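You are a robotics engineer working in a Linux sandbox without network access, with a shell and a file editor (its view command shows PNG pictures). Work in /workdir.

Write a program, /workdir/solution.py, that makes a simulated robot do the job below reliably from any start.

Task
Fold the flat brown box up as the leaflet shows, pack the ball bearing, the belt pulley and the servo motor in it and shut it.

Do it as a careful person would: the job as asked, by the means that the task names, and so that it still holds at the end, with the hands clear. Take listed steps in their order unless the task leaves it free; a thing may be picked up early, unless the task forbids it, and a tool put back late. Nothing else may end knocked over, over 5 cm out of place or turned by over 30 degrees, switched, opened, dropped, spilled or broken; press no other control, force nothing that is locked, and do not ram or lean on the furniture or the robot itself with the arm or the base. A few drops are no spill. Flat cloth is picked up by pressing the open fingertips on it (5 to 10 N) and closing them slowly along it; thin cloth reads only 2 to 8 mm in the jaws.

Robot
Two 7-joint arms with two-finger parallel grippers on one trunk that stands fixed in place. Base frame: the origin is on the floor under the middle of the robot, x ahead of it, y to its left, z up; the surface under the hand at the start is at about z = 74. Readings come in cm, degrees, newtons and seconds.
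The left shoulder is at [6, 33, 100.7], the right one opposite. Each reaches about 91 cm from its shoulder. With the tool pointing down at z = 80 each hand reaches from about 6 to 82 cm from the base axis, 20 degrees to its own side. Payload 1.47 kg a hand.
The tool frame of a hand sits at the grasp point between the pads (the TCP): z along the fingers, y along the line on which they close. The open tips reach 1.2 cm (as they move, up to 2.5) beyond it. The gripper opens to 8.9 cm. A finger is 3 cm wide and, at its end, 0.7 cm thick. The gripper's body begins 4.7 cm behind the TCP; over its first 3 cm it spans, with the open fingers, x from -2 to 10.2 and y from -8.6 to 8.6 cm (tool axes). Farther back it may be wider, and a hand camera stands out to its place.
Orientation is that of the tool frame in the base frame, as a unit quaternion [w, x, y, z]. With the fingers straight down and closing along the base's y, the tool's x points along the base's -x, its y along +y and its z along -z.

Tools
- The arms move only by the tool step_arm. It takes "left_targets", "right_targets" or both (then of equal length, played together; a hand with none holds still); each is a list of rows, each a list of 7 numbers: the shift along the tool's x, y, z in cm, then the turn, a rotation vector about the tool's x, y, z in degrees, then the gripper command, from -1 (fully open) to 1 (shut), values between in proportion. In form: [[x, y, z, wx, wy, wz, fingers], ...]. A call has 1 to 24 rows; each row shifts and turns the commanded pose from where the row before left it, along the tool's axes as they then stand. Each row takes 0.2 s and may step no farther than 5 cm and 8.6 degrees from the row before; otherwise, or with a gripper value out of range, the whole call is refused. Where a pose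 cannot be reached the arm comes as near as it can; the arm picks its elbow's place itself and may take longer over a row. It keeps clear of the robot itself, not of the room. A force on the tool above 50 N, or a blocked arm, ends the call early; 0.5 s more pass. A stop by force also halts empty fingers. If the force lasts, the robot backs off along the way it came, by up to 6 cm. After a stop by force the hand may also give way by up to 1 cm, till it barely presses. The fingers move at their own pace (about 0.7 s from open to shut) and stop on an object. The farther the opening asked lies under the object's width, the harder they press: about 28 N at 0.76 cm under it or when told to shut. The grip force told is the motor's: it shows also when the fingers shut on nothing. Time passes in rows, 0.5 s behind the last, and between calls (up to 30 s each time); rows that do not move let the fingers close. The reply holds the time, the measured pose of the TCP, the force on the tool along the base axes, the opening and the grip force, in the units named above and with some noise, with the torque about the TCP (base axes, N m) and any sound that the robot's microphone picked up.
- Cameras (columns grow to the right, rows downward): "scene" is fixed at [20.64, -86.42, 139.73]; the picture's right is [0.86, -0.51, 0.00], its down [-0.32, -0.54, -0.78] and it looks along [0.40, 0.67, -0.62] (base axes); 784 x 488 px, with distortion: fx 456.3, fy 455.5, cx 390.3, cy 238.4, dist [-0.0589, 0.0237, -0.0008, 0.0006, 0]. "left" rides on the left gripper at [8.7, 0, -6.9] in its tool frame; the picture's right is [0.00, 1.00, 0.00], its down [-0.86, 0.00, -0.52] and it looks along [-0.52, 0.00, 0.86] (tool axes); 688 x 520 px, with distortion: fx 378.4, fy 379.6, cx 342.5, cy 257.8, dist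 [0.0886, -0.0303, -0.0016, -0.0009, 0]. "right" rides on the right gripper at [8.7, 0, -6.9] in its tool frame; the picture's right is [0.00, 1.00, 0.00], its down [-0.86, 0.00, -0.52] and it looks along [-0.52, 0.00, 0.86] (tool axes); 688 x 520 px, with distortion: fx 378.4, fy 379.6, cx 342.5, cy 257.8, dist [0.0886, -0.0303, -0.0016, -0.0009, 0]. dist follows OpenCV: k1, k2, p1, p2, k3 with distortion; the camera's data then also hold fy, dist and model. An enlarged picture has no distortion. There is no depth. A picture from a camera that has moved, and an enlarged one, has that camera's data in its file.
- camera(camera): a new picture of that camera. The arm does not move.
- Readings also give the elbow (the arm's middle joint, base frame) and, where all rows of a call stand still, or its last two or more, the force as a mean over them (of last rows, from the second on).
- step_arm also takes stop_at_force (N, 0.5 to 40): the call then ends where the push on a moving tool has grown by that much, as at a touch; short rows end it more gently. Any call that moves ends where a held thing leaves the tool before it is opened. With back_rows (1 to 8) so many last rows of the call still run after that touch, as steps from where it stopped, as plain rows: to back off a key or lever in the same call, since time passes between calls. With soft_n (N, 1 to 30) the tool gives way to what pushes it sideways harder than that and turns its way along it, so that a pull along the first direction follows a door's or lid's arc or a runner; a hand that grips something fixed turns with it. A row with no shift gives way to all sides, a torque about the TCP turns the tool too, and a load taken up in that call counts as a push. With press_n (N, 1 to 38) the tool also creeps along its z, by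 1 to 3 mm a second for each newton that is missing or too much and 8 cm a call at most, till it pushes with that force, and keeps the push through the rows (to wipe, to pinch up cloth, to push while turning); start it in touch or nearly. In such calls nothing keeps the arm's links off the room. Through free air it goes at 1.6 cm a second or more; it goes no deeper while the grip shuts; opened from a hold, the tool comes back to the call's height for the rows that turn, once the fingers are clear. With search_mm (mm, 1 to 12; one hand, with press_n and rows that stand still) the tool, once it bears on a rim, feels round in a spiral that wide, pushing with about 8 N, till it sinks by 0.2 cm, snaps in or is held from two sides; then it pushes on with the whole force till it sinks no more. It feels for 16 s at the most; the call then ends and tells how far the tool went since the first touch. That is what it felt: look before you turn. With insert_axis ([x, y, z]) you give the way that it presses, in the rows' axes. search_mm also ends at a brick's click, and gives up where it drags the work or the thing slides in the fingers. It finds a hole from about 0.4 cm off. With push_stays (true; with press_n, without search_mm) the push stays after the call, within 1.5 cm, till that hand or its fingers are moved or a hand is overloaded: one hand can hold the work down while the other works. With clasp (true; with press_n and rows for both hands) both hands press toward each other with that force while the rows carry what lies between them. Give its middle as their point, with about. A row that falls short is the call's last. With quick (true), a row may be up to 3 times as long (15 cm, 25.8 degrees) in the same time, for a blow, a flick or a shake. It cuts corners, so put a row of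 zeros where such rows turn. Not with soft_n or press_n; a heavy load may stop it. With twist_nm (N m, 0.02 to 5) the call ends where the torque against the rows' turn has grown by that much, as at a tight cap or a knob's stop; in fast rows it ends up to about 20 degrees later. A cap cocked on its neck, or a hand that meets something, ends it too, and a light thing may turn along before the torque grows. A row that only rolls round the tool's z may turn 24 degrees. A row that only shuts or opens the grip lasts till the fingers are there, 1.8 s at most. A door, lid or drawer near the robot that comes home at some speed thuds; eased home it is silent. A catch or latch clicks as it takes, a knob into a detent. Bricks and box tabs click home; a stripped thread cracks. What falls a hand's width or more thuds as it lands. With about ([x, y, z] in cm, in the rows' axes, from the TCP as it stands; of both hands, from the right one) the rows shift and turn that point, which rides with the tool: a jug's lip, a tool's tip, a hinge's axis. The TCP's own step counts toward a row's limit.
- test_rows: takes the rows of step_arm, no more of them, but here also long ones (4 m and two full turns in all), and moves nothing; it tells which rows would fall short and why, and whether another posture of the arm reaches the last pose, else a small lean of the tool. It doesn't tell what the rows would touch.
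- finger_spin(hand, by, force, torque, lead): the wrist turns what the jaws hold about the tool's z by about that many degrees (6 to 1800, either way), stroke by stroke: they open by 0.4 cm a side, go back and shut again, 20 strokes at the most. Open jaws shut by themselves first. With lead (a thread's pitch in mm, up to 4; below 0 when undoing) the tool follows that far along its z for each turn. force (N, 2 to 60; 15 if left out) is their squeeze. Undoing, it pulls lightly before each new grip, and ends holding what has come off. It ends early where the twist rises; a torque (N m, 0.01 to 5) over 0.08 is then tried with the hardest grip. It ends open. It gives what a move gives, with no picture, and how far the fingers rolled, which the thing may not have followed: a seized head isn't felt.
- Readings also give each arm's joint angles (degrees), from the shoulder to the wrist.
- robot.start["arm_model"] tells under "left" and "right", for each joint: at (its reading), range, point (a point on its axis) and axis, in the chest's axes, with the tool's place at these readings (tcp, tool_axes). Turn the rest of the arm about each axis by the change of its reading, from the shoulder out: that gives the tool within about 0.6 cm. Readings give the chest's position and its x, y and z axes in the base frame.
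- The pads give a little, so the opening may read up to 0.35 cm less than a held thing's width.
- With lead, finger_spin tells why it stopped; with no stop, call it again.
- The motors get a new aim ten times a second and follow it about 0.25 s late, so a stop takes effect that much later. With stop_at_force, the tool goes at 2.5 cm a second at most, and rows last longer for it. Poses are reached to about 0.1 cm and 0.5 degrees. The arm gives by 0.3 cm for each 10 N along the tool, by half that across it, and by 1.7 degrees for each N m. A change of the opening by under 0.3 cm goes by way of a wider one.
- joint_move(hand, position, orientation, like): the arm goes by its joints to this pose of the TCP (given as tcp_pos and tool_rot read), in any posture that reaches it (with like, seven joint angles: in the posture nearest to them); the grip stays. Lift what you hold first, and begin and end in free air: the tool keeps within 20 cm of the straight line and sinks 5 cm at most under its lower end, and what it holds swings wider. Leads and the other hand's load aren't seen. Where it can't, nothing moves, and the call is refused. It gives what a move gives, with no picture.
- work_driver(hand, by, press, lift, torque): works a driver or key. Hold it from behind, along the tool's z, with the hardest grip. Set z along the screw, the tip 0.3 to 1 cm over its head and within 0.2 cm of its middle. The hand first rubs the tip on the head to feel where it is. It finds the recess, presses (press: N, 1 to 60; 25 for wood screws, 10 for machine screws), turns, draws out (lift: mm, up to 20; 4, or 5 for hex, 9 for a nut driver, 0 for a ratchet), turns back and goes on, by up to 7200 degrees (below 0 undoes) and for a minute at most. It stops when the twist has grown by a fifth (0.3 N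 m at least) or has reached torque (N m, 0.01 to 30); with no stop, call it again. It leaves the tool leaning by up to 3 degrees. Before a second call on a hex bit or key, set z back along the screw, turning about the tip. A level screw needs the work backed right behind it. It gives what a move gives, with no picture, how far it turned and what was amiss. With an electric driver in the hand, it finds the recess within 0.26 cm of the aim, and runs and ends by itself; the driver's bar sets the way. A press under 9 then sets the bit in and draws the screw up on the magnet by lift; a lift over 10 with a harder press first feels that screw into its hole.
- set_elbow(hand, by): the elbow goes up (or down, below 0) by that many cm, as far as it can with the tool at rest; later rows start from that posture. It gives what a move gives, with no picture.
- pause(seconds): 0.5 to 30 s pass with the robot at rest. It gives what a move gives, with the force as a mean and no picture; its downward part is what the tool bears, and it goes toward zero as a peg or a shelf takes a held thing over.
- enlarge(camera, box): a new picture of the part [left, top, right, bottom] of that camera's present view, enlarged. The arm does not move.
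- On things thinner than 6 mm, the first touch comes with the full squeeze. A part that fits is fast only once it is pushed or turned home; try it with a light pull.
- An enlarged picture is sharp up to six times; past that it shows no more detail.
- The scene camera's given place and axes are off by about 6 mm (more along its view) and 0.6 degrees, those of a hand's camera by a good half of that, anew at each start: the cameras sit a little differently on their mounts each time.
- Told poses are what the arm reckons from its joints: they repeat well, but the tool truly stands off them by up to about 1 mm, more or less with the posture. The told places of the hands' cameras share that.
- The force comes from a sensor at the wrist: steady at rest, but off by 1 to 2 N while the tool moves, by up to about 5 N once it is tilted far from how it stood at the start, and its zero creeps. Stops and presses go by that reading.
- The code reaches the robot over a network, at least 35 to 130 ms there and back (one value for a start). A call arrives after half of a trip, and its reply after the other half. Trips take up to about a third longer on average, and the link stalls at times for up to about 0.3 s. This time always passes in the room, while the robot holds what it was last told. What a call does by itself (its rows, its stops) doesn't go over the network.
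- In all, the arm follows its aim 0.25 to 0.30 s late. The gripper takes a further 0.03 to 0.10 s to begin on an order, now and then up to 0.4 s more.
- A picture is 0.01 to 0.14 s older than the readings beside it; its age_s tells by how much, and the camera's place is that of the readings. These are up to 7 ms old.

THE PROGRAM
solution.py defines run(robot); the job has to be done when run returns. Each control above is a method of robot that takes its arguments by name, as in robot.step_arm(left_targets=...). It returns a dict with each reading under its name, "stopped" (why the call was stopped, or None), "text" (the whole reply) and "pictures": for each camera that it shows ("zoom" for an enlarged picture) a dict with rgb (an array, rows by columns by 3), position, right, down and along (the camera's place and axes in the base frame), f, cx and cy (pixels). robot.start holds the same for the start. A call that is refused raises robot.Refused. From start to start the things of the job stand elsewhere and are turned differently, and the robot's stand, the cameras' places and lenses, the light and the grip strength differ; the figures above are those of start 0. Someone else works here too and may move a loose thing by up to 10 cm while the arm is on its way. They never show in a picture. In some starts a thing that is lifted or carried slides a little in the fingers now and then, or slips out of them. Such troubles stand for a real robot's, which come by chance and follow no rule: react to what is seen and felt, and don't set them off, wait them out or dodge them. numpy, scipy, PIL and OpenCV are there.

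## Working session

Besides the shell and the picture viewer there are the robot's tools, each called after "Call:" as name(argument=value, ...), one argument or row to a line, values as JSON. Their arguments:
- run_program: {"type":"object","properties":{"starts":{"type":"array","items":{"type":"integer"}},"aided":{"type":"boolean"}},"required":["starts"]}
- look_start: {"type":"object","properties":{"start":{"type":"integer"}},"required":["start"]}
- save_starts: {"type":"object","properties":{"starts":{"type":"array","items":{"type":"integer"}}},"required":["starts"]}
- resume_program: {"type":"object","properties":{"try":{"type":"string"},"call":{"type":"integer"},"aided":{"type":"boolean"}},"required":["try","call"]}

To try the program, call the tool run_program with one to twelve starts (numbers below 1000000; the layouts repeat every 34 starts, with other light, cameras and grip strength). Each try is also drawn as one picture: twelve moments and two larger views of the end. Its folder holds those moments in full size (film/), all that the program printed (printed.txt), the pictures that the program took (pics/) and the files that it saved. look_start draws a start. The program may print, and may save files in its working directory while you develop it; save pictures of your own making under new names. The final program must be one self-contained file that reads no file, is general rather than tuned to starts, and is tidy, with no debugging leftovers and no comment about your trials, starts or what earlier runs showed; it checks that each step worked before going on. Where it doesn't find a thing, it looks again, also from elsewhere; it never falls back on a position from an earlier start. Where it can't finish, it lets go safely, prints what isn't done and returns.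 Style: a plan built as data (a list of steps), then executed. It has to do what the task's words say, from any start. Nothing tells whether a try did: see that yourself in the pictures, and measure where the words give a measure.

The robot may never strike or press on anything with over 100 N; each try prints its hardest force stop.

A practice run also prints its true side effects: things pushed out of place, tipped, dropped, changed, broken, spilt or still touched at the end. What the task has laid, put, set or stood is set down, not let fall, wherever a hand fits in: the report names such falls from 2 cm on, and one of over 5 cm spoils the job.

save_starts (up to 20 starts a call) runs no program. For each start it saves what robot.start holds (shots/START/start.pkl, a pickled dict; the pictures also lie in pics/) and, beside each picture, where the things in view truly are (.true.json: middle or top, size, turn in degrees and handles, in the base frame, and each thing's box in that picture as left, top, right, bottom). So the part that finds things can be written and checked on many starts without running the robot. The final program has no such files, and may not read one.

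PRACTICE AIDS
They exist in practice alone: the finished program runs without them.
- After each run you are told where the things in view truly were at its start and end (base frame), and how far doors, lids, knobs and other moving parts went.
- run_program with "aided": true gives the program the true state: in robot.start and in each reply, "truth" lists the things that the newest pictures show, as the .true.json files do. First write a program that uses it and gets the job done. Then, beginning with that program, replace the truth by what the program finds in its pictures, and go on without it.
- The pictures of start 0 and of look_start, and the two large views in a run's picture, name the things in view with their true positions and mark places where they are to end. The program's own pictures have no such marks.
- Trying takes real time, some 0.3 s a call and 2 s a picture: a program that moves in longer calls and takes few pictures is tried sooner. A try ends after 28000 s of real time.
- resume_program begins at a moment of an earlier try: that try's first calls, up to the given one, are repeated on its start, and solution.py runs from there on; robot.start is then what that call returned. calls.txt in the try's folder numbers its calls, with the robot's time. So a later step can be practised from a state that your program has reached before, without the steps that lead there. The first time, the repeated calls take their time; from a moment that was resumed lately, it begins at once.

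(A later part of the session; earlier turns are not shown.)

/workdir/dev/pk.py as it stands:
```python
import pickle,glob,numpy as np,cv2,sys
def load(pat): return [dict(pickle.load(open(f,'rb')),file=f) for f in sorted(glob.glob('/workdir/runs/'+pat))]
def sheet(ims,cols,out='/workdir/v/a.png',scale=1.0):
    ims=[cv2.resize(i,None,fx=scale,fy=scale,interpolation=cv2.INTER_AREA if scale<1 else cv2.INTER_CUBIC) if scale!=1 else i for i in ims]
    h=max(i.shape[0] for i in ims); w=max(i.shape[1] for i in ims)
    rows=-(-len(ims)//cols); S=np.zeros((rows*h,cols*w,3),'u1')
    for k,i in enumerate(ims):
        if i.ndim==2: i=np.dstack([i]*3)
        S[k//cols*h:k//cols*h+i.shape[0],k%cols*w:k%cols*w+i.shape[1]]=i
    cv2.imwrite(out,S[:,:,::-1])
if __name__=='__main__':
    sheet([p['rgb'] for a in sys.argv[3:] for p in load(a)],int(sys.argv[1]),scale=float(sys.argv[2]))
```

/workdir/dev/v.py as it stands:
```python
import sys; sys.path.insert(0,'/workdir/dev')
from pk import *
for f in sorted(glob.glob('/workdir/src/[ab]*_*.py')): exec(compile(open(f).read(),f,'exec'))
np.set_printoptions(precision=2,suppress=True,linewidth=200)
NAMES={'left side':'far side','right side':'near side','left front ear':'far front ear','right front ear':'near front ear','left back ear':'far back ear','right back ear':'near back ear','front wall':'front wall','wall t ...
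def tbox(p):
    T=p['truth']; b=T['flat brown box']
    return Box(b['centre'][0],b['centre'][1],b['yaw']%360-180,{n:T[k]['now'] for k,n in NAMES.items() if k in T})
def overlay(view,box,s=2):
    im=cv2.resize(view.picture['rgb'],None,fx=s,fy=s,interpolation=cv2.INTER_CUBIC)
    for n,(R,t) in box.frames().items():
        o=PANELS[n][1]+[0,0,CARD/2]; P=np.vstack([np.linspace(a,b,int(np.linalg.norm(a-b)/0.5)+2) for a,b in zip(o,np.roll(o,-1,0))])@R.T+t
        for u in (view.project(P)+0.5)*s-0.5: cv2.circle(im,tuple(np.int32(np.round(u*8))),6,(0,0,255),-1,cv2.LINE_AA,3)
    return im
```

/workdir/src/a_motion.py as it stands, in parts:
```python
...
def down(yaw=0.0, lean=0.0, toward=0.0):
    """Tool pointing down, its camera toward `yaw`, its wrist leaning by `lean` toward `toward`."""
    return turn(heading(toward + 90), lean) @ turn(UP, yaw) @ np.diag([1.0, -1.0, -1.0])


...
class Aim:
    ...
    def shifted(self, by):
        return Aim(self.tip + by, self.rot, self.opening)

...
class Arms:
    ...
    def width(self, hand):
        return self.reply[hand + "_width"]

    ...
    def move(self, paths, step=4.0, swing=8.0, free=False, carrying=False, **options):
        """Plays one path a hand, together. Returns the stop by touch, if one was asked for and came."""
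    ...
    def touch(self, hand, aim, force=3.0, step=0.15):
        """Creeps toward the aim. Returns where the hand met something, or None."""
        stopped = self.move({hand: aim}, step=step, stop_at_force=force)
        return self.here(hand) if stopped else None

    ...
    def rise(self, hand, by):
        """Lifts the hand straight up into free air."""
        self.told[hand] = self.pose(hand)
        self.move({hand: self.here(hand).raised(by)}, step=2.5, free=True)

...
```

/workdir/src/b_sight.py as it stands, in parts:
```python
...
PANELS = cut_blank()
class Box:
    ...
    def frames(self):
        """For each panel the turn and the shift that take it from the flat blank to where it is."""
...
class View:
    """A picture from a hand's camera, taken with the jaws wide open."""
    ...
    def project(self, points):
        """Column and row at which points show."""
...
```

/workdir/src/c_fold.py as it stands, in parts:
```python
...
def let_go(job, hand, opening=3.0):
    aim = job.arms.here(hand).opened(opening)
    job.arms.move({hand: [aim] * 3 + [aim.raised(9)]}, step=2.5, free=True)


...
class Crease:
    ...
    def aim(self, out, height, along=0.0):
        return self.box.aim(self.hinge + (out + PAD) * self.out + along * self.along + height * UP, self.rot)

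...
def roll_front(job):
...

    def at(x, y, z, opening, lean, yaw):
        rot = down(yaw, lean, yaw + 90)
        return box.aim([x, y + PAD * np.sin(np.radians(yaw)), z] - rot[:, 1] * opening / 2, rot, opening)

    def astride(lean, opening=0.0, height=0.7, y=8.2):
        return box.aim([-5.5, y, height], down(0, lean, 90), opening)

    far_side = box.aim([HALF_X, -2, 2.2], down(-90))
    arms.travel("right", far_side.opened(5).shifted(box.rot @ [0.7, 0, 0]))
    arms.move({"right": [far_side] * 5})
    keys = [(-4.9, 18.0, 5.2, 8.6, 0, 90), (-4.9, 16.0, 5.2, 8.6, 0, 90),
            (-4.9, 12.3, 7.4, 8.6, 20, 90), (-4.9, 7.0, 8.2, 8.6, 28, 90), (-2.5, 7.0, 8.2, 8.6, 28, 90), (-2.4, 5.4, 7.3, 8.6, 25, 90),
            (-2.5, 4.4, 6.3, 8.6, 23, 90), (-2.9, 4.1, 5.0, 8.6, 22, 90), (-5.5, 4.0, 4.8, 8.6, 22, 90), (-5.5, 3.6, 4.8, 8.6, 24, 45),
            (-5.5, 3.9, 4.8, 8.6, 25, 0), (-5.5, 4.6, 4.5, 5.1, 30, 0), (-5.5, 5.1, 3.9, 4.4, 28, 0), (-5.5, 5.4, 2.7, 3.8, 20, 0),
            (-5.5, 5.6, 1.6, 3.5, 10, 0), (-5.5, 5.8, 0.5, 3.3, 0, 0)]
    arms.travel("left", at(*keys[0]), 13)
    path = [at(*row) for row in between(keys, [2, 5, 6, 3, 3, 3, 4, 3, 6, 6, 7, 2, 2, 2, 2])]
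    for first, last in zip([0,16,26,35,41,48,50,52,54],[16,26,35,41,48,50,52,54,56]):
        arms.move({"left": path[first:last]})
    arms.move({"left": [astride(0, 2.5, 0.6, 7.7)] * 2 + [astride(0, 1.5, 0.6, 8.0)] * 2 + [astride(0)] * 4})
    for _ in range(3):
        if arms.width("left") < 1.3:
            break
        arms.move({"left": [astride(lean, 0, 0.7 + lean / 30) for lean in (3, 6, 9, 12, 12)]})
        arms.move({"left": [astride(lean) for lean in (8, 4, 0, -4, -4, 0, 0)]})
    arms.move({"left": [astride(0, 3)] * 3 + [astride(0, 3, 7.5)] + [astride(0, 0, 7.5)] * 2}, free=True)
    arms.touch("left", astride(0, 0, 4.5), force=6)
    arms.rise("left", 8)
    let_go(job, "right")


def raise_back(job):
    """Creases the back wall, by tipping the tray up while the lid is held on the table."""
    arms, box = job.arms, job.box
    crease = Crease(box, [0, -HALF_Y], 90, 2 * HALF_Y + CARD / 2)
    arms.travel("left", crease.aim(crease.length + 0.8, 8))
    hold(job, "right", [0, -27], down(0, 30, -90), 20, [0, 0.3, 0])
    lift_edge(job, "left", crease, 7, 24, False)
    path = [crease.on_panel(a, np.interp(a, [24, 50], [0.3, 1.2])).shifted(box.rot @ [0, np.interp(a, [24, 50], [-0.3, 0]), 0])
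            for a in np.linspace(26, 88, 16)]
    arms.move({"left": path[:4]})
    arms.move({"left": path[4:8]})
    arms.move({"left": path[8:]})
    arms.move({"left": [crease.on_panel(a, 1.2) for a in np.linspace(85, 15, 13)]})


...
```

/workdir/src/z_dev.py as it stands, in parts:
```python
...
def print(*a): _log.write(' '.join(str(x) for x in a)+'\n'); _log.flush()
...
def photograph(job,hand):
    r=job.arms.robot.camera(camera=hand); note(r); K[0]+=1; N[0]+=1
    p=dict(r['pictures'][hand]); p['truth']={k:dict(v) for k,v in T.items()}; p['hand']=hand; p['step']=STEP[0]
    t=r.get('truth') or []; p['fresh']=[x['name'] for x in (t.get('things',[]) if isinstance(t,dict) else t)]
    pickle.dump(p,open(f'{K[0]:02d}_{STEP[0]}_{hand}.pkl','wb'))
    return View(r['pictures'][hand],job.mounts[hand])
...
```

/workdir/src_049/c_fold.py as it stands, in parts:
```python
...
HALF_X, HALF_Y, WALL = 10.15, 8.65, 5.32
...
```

```bash
cd /workdir; ./lg | grep -v ' jm ' 
```

```text
/workdir/runs/062_start12/
== roll the front wall over the ears and lock it 433.0
  1 mv R[10.98 -1.98 10.00] w4.96 box[0.0 0.0 0.2]0/0 Sf=72 Sn=74 Eff=80 Efn=79 Ebf=80 Ebn=79 FW=51 WT=56 IW=36 Wf=1
  3 mv R[10.12 -1.99 2.27] w0.28/23N Sf=90 Sn=73 Eff=87 FW=50
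  4 mv L[-9.16 19.51 12.97] w8.57 box[0.0 0.0 0.1]0/0 
  6 mv L[-6.24 8.49 6.20]F[-1.5 0.3 -0.8] q[82,26,-32,122,-26,21,168] w8.60 Sn=92 Efn=88 WT=57
  7 mv L[-6.63 5.40 3.87]F[2.2 -0.4 5.5] w8.71/4N box[-0.1 0.0 0.1]0/0 Sn=90 Eff=89 Efn=91 FW=62 WT=70 IW=46
  8 mv L[-8.13 7.37 3.47]F[-0.5 1.2 4.4] w8.71/3N R[10.04 -1.88 2.26]F[-2.2 -0.4 3.3] w0.31/23N box[-0.1 0.0 0.1]1/0 Eff=102 Efn=100 FW=72 WT=69 IW=45
  9 mv L[-5.45 7.73 3.18]F[-1.4 0.6 2.2] w8.68 box[0.0 0.0 0.1]0/0 Sn=91 Eff=89 Efn=105 FW=76 IW=44
 10 mv L[-5.39 6.89 3.57]F[-1.8 4.3 5.9] w5.24/3N R[10.18 -2.09 2.27]F[2.2 -0.7 2.0] w0.28/23N box[0.0 -0.1 0.1]0/0 Sn=92 Efn=106 FW=78 WT=66 IW=49
 11 mv L[-5.39 6.91 3.52]F[-2.9 2.4 10.0] w4.84/12N FW=80 WT=57 IW=60
 12 mv L[-5.38 6.85 3.58]F[-7.5 8.2 25.3] w4.48/19N FW=83 WT=37 IW=82
 13 mv L[-5.37 6.66 3.63]F[-11.2 9.6 36.9] w4.45/24N Eff=90 FW=87 WT=18 IW=102
 14 mv L[-5.35 6.12 3.24]F[-5.6 -3.9 32.5] w5.68/22N box[0.0 -0.1 0.2]0/0 FW=88 WT=17 IW=104
 15 mv L[-5.35 6.66 3.15]F[-2.7 -9.6 27.2] w5.43/23N R[10.10 -1.85 2.26]F[2.4 2.2 1.7] w0.31/24N box[0.0 0.3 0.2]-1/0 Efn=104 FW=89 WT=19
 16 mv L[-5.33 7.19 3.13]F[-4.6 -3.1 28.5] w3.95/24N Efn=103 FW=90 WT=18 IW=108
 17 mv L[-5.39 8.22 0.71]F[-2.4 2.5 6.1] w0.92/26N R[10.15 -2.15 2.27]F[3.2 -1.7 0.7] w0.28/23N box[0.0 -0.1 0.1]0/0 Sn=88 Efn=90 WT=69 IW=111 STOP row 7 (left hand): the held thing left the tool
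 18 mv L[-5.51 8.30 7.17] box[-0.1 0.1 0.2]0/0 Sn=76 Eff=87 Efn=82 FW=52 WT=44 IW=62
 19 touch L[-5.49 8.13 6.84] Efn=84 FW=53
 20 mv L[-5.48 8.27 14.78] Efn=82 FW=52
 21 mv R[9.93 -1.99 11.29] w3.00 box[-0.3 0.1 0.2]0/0 Sf=75 Sn=75 Eff=81 Efn=81 FW=51 WT=43 IW=61
FAILED 8 roll the front wall over the ears and lock it it didn't work out
END Sf=75 Sn=75 Eff=81 Efn=81 Ebf=80 Ebn=79 FW=51 WT=43 IW=61 Wf=1 {'ball bearing': '[-2.6 33.6 0.9]', 'servo motor': '[16.9 40.5 0.9]'}
```

```bash
cd /workdir; python - <<'E'
p='src/c_fold.py'; s=open(p).read()
a=s.index('    for _ in range(3):\n        if arms.width("left") < 1.3:'); b=s.index('def raise_back')
s=s[:a]+'''    for _ in range(3):
        if arms.clicks >= latched:
            break
        arms.move({"left": [astride(lean, 0, 0.7 + lean / 30) for lean in (3, 6, 9, 12, 12)]})
        arms.move({"left": [astride(lean) for lean in (8, 4, 0, -4, -4, 0, 0)]})
    arms.move({"left": [astride(0, 3)] * 3 + [astride(0, 3, 7.5)] + [astride(0, 0, 7.5)] * 2}, free=True)
    for x in (0, 9):
        if arms.clicks < latched:
            arms.move({"left": astride(0, 0, 7.5).shifted(box.rot @ [x, 0, 0])})
            arms.touch("left", astride(0, 0, 4.5).shifted(box.rot @ [x, 0, 0]), force=6)
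            arms.rise("left", 2)
    arms.rise("left", 6)
    let_go(job, "right")


'''+s[b:]
s=s.replace('''    far_side = box.aim([HALF_X, -2, 2.2], down(-90))
''','''    latched = arms.clicks + 2
    far_side = box.aim([HALF_X, -2, 2.2], down(-90))
''')
open(p,'w').write(s)
E
ls runs/*/*.pkl | awk -F/ '{print $2}' | uniq -c; python - <<'E'
exec(open('/workdir/dev/v.py').read())
P=load('056_start20/*.pkl'); print([p['file'].split('/')[-1] for p in P])
ims=[]
for p in [P[i] for i in (0,3,8,10,12,-1)]:
    c=cv2.GaussianBlur(p['rgb'].astype('f4')+4,(0,0),0.8); u=np.log(c[...,0]/c[...,1])
    ims+= [p['rgb'],np.uint8(np.clip((u+0.05)*640,0,255))]
sheet(ims,4,scale=0.7)
E
```

```text
      8 050_start15
      8 050_start26
      8 050_start3
      7 051_start26
      8 052_start26
     20 053_start26
      5 053_start3
      7 054_start12
      4 054_start20
      7 054_start21
      6 054_start3
     15 056_start12
     21 056_start20
      9 056_start21
      8 056_start3
     16 057_start12
     16 057_start21
     15 057_start3
      3 058_start12
      2 059_start12
      2 061_start12
      1 062_start12
['01_sv_right.pkl', '02_sv_left.pkl', '03_sv_left.pkl', '04_s2_right.pkl', '05_s3_right.pkl', '06_s4_right.pkl', '07_s4_right.pkl', '08_s4_right.pkl', '09_s5_right.pkl', '10_s6_right.pkl', '11_s7_right.pkl', '12_s8_right.pkl', '13_s9_right.pkl', '14_s10_right.pkl', '15_s11_left.pkl', '16_s11_right.pkl', '17_s12_left.pkl', '18_s12_right.pkl', '19_s13_left.pkl', '20_s13_right.pkl', '21_s14_right.pkl']
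```

View /workdir/v/a.png

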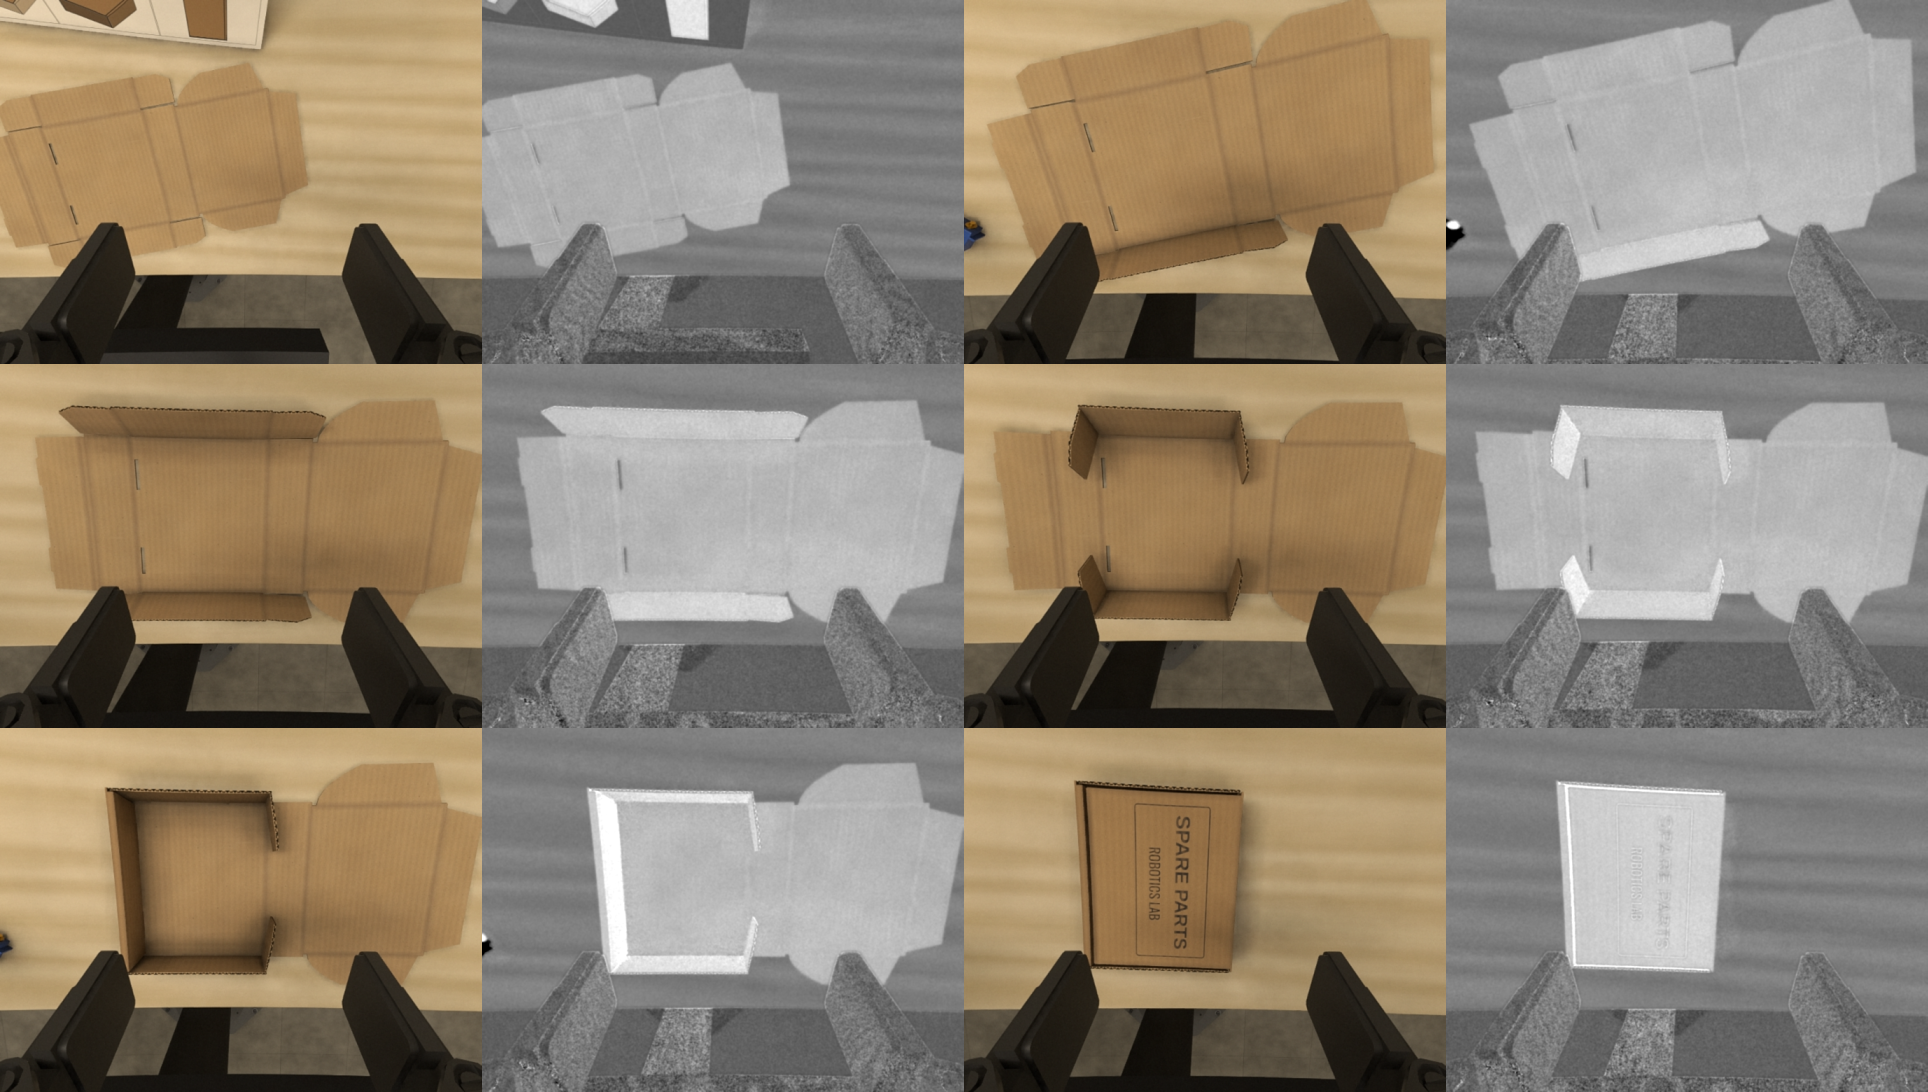

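```bash
cd /workdir; cat > dev/st.py <<'E'
exec(open('/workdir/dev/v.py').read())
import json
def shot(n):
    S=pickle.load(open(f'/workdir/shots/{n}/start.pkl','rb')); T={}
    for f in glob.glob(f'/workdir/shots/{n}/**/*.true.json',recursive=True):
        t=json.load(open(f)); t=t.get('things',t) if isinstance(t,dict) else t
        for x in t: T[x['name'].replace('flat brown box ','')]=x
    return [dict(S['pictures'][h],truth=T,hand=h,file=f'shot{n}{h}') for h in ('right','left')]
E
python - <<'E'
exec(open('/workdir/dev/st.py').read())
for n in range(34):
    o=f'{n:2d}'
    for p in shot(n):
        v=View(p,np.zeros(6)); b=tbox(p)
        m=np.zeros(v.clear.shape,'u1')
        for k,(R,t) in b.frames().items():
            O=PANELS[k][1]; Pp=np.vstack([np.linspace(a,c,12) for a,c in zip(O,np.roll(O,-1,0))])
            cv2.fillPoly(m,[np.int32(v.project(Pp@R.T+t))],1)
        c=cv2.GaussianBlur(v.rgb+4,(0,0),0.8); u=np.log(c[...,0]/c[...,1]); w=np.log(c[...,0]/c[...,2])
        ins=(cv2.erode(m,np.ones((15,15)))>0)&(v.clear>0); out=(cv2.dilate(m,np.ones((61,61)))>0)&(cv2.dilate(m,np.ones((21,21)))==0)&(v.clear>0)&(c.sum(-1)>350)
        if ins.sum()>500 and out.sum()>500: o+=f' | card {np.percentile(u[ins],[5,50,95]).round(3)*100} wood {np.percentile(u[out],[5,50,95]).round(3)*100} w {np.median(w[out]):.2f} {np.median(c[out],0).round()}'
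    print(o)
E
```

```text
 0 | card [19.7 20.9 22. ] wood [10.2 11.5 12.8] w 0.35 [173. 154. 121.] | card [15.9 17.4 18.7] wood [6.8 8.4 9.6] w 0.31 [188. 172. 137.]
 1 | card [10.7 12.5 15. ] wood [2.9 4.2 5.7] w 0.24 [169. 162. 134.] | card [19.3 20.  20.7] wood [11.3 12.6 13.8] w 0.38 [230. 202. 157.]
 2 | card [19.3 20.5 22.7] wood [11.3 12.4 14. ] w 0.34 [198. 175. 139.] | card [20.3 20.9 21.8] wood [12.4 13.4 14.6] w 0.36 [215. 188. 149.]
 3 | card [11.9 13.2 14.9] wood [3.1 4.5 5.9] w 0.24 [185. 176. 144.] | card [18.5 19.5 20.8] wood [ 3.2 11.  12.5] w 0.32 [183. 163. 133.]
 4 | card [15.8 16.7 19. ] wood [ 7.5  9.  16.7] w 0.31 [235. 215. 172.] | card [27.2 28.2 29.3] wood [19.3 21.  22.1] w 0.51 [224. 181. 134.]
 5 | card [14.2 15.3 17.5] wood [6.1 7.4 8.7] w 0.26 [185. 172. 142.] | card [10.4 11.7 13.1] wood [2.1 4.1 5.6] w 0.22 [167. 160. 134.]
 6 | card [16.1 17.  18.1] wood [ 7.7  9.1 10.5] w 0.26 [199. 181. 153.] | card [18.5 19.4 20.4] wood [10.1 11.6 13.4] w 0.30 [206. 183. 151.]
 7 | card [18.8 19.7 20.8] wood [10.7 12.  13.1] w 0.35 [199. 177. 140.] | card [17.4 18.  19. ] wood [ 9.3 10.4 11.7] w 0.34 [208. 187. 147.]
 8 | card [20.2 21.3 23.4] wood [12.  13.3 14.5] w 0.37 [213. 186. 148.] | card [17.3 18.3 19.5] wood [ 9.2 10.7 11.9] w 0.28 [207. 186. 155.]
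 9 | card [17.7 18.7 20. ] wood [ 9.1 10.7 12. ] w 0.37 [192. 172. 132.] | card [19.8 20.7 21.8] wood [ 4.5 12.  13.6] w 0.35 [185. 164. 131.]
10 | card [25.  26.3 28.2] wood [16.9 18.5 19.8] w 0.46 [227. 188. 143.] | card [26.6 27.6 28.7] wood [18.3 19.9 21.5] w 0.47 [229. 189. 144.]
11 | card [16.1 16.8 17.7] wood [ 7.4  8.9 10.4] w 0.30 [180. 165. 134.] | card [19.3 20.1 21. ] wood [10.9 12.2 13.7] w 0.34 [213. 188. 151.]
12 | card [14.5 15.5 16.5] wood [3.8 7.6 9. ] w 0.25 [185. 172. 144.] | card [14.5 15.1 16.2] wood [5.8 7.4 8.7] w 0.24 [167. 155. 131.]
13 | card [17.9 18.8 19.9] wood [ 9.4 10.8 12. ] w 0.34 [198. 178. 140.] | card [15.9 16.8 18. ] wood [7.3 8.6 9.8] w 0.30 [186. 171. 138.]
14 | card [18.2 18.8 19.6] wood [10.1 11.3 12.3] w 0.38 [197. 176. 134.] | card [22.2 23.6 25.1] wood [14.5 16.2 17.4] w 0.46 [214. 182. 134.]
15 | card [16.4 17.1 17.9] wood [ 7.7  9.2 10.7] w 0.32 [191. 174. 138.] | card [18.3 19.3 20.5] wood [10.3 11.7 13. ] w 0.36 [191. 170. 133.]
16 | card [16.8 17.5 18.1] wood [ 7.4  9.1 11. ] w 0.30 [241. 220. 178.] | card [16.8 17.7 18.5] wood [ 7.6  9.3 11.2] w 0.32 [236. 215. 170.]
17 | card [14.3 15.2 16.1] wood [6.3 7.5 8.9] w 0.27 [186. 172. 142.] | card [16.1 16.8 17.5] wood [ 7.4  9.2 10.6] w 0.28 [224. 204. 169.]
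18 | card [19.2 20.1 21.1] wood [ 9.8 11.  12.6] w 0.32 [176. 157. 127.] | card [17.3 18.2 19.2] wood [ 8.1  9.5 10.7] w 0.30 [179. 163. 132.]
19 | card [12.9 13.7 14.5] wood [4.1 5.7 7.3] w 0.26 [182. 172. 140.] | card [12.3 13.  13.7] wood [-0.9  5.3  6.7] w 0.24 [209. 198. 164.]
20 | card [22.  23.1 24.5] wood [13.1 14.7 16.2] w 0.44 [202. 175. 129.] | card [16.1 17.4 18.9] wood [ 7.9  9.4 10.8] w 0.36 [178. 161. 123.]
21 | card [20.7 21.5 22.4] wood [10.9 12.8 14.2] w 0.42 [167. 147. 110.] | card [21.3 22.2 23.1] wood [12.6 14.1 15.3] w 0.45 [175. 152. 111.]
22 | card [14.6 16.  17.8] wood [6.1 7.6 8.8] w 0.23 [178. 165. 141.] | card [18.3 19.1 20.2] wood [ 9.7 11.1 12.3] w 0.31 [175. 156. 128.]
23 | card [13.7 14.6 15.6] wood [4.9 6.5 8.1] w 0.25 [197. 184. 152.] | card [12.3 13.5 14.8] wood [4.4 5.7 7.1] w 0.25 [182. 172. 142.]
24 | card [21.4 22.6 23.9] wood [11.6 13.2 15.1] w 0.39 [186. 163. 125.] | card [19.2 20.3 21.2] wood [ 9.8 11.3 12.6] w 0.34 [186. 166. 132.]
25 | card [20.5 21.8 24.2] wood [10.  13.7 15.1] w 0.35 [199. 173. 139.] | card [15.8 16.5 17.6] wood [ 4.3  8.7 10. ] w 0.29 [197. 181. 148.]
26 | card [19.  20.  21.1] wood [ 6.  11.5 13.2] w 0.36 [185. 165. 129.] | card [18.6 19.5 20.7] wood [10.1 11.5 12.8] w 0.36 [180. 161. 126.]
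27 | card [15.1 15.9 16.7] wood [6.7 8.  9.5] w 0.27 [211. 195. 159.] | card [12.6 13.5 14.3] wood [4.2 5.5 6.9] w 0.20 [157. 148. 126.]
28 | card [12.4 13.5 14.7] wood [4.3 5.6 7.2] w 0.23 [205. 194. 164.] | card [16.7 17.4 18. ] wood [ 8.4  9.9 11.3] w 0.32 [229. 207. 165.]
29 | card [19.9 21.2 23.5] wood [11.3 12.7 14.4] w 0.38 [191. 169. 131.] | card [16.6 17.6 18.7] wood [ 8.5  9.8 11.2] w 0.33 [191. 173. 136.]
30 | card [21.3 22.2 24.5] wood [12.7 14.2 15.5] w 0.35 [205. 178. 143.] | card [16.9 17.7 18.5] wood [ 8.8 10.  11.3] w 0.27 [194. 176. 148.]
31 | card [14.4 15.1 16. ] wood [5.9 7.3 8.5] w 0.28 [179. 166. 135.] | card [12.3 13.2 14.2] wood [3.4 5.3 6.4] w 0.24 [165. 157. 129.]
32 | card [17.9 18.6 19.2] wood [ 8.8 10.7 12.3] w 0.34 [203. 181. 144.] | card [17.  17.6 18.3] wood [ 8.7 10.1 11.2] w 0.32 [177. 160. 129.]
33 | card [15.9 16.9 17.9] wood [6.  7.8 9.3] w 0.32 [164. 152. 120.] | card [13.  14.  15.1] wood [-3.9  5.1  6.4] w 0.26 [158. 150. 122.]
```

```bash
cd /workdir; python - <<'E'
exec(open('/workdir/dev/st.py').read())
def levels(p):
    c=cv2.GaussianBlur(p['rgb'].astype('f4')+4,(0,0),0.8); u=np.log(c[...,0]/c[...,1]); L=c.sum(-1)
    return np.median(u[L>np.percentile(L,80)]), np.median(u[c[...,1]>np.percentile(c[...,1],85)]), np.percentile(c[...,1],85)
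for r in ('056_start20','053_start26','057_start21','057_start3','057_start12','050_start15'):
    P=load(r+'/*.pkl')
    for h in ('right','left'):
        print(r,h,' '.join('%.1f/%.0f'%(levels(p)[1]*100,levels(p)[2]) for p in P if p['hand']==h))
print(' '.join('%.1f'%(levels(p)[1]*100) for n in range(34) for p in shot(n)))
E
```

```text
056_start20 right 13.6/177 14.5/167 14.6/161 13.9/160 14.0/174 14.6/163 14.5/160 14.4/167 14.4/160 14.1/174 14.2/175 14.2/168 14.2/180 14.2/166 14.1/188 14.0/163
056_start20 left 8.3/166 3.8/162 8.3/175 8.4/186 8.3/159
053_start26 right 11.2/179 11.5/169 11.5/162 11.4/158 11.3/170 11.7/170 11.7/169 11.5/160 11.7/157 11.5/160 11.4/156 11.4/171 11.2/166 11.3/161 11.3/167
053_start26 left 10.8/177 10.6/169 10.4/173 10.4/172 10.6/163
057_start21 right 12.3/154 12.4/149 12.4/137 12.5/151 12.7/145 12.5/150 12.5/148 12.5/152 12.4/149 12.4/147 12.3/149 12.4/151
057_start21 left 13.2/147 13.2/158 13.1/156 12.8/172
057_start3 right 3.7/160 4.3/168 4.2/165 4.4/164 4.1/170 4.3/154 4.4/152 4.4/143 4.3/138 4.3/163 4.3/152 4.2/157
057_start3 left 10.5/146 6.2/150 10.2/148
057_start12 right 7.0/174 7.2/172 7.1/168 7.6/171 7.5/161 7.3/164 7.6/171 7.5/172 7.4/167 7.5/168 7.4/177 7.5/156
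057_start12 left 6.6/170 6.5/155 6.5/181 6.4/176
050_start15 right 8.8/160 8.6/149 8.9/158 8.3/147
050_start15 left 10.9/172 10.5/161 10.6/163 10.8/177
11.0 7.3 -1.2 11.4 11.8 12.8 3.2 10.5 4.8 19.6 5.8 3.2 8.3 10.9 11.4 9.5 12.3 9.7 9.4 11.7 17.3 19.2 7.9 11.7 6.6 6.6 10.0 7.8 10.4 15.2 8.1 10.8 7.5 7.4 6.7 8.8 10.0 8.3 5.0 4.5 12.8 8.6 12.2 13.6 6.5 9.7 5.6 4.9 12.6 10.6 12.3 8.2 10.7 10.7 3.6 4.8 4.3 9.0 11.7 8.9 13.5 9.4 6.6 4.5 9.7 9.1 7.2 4.2
```

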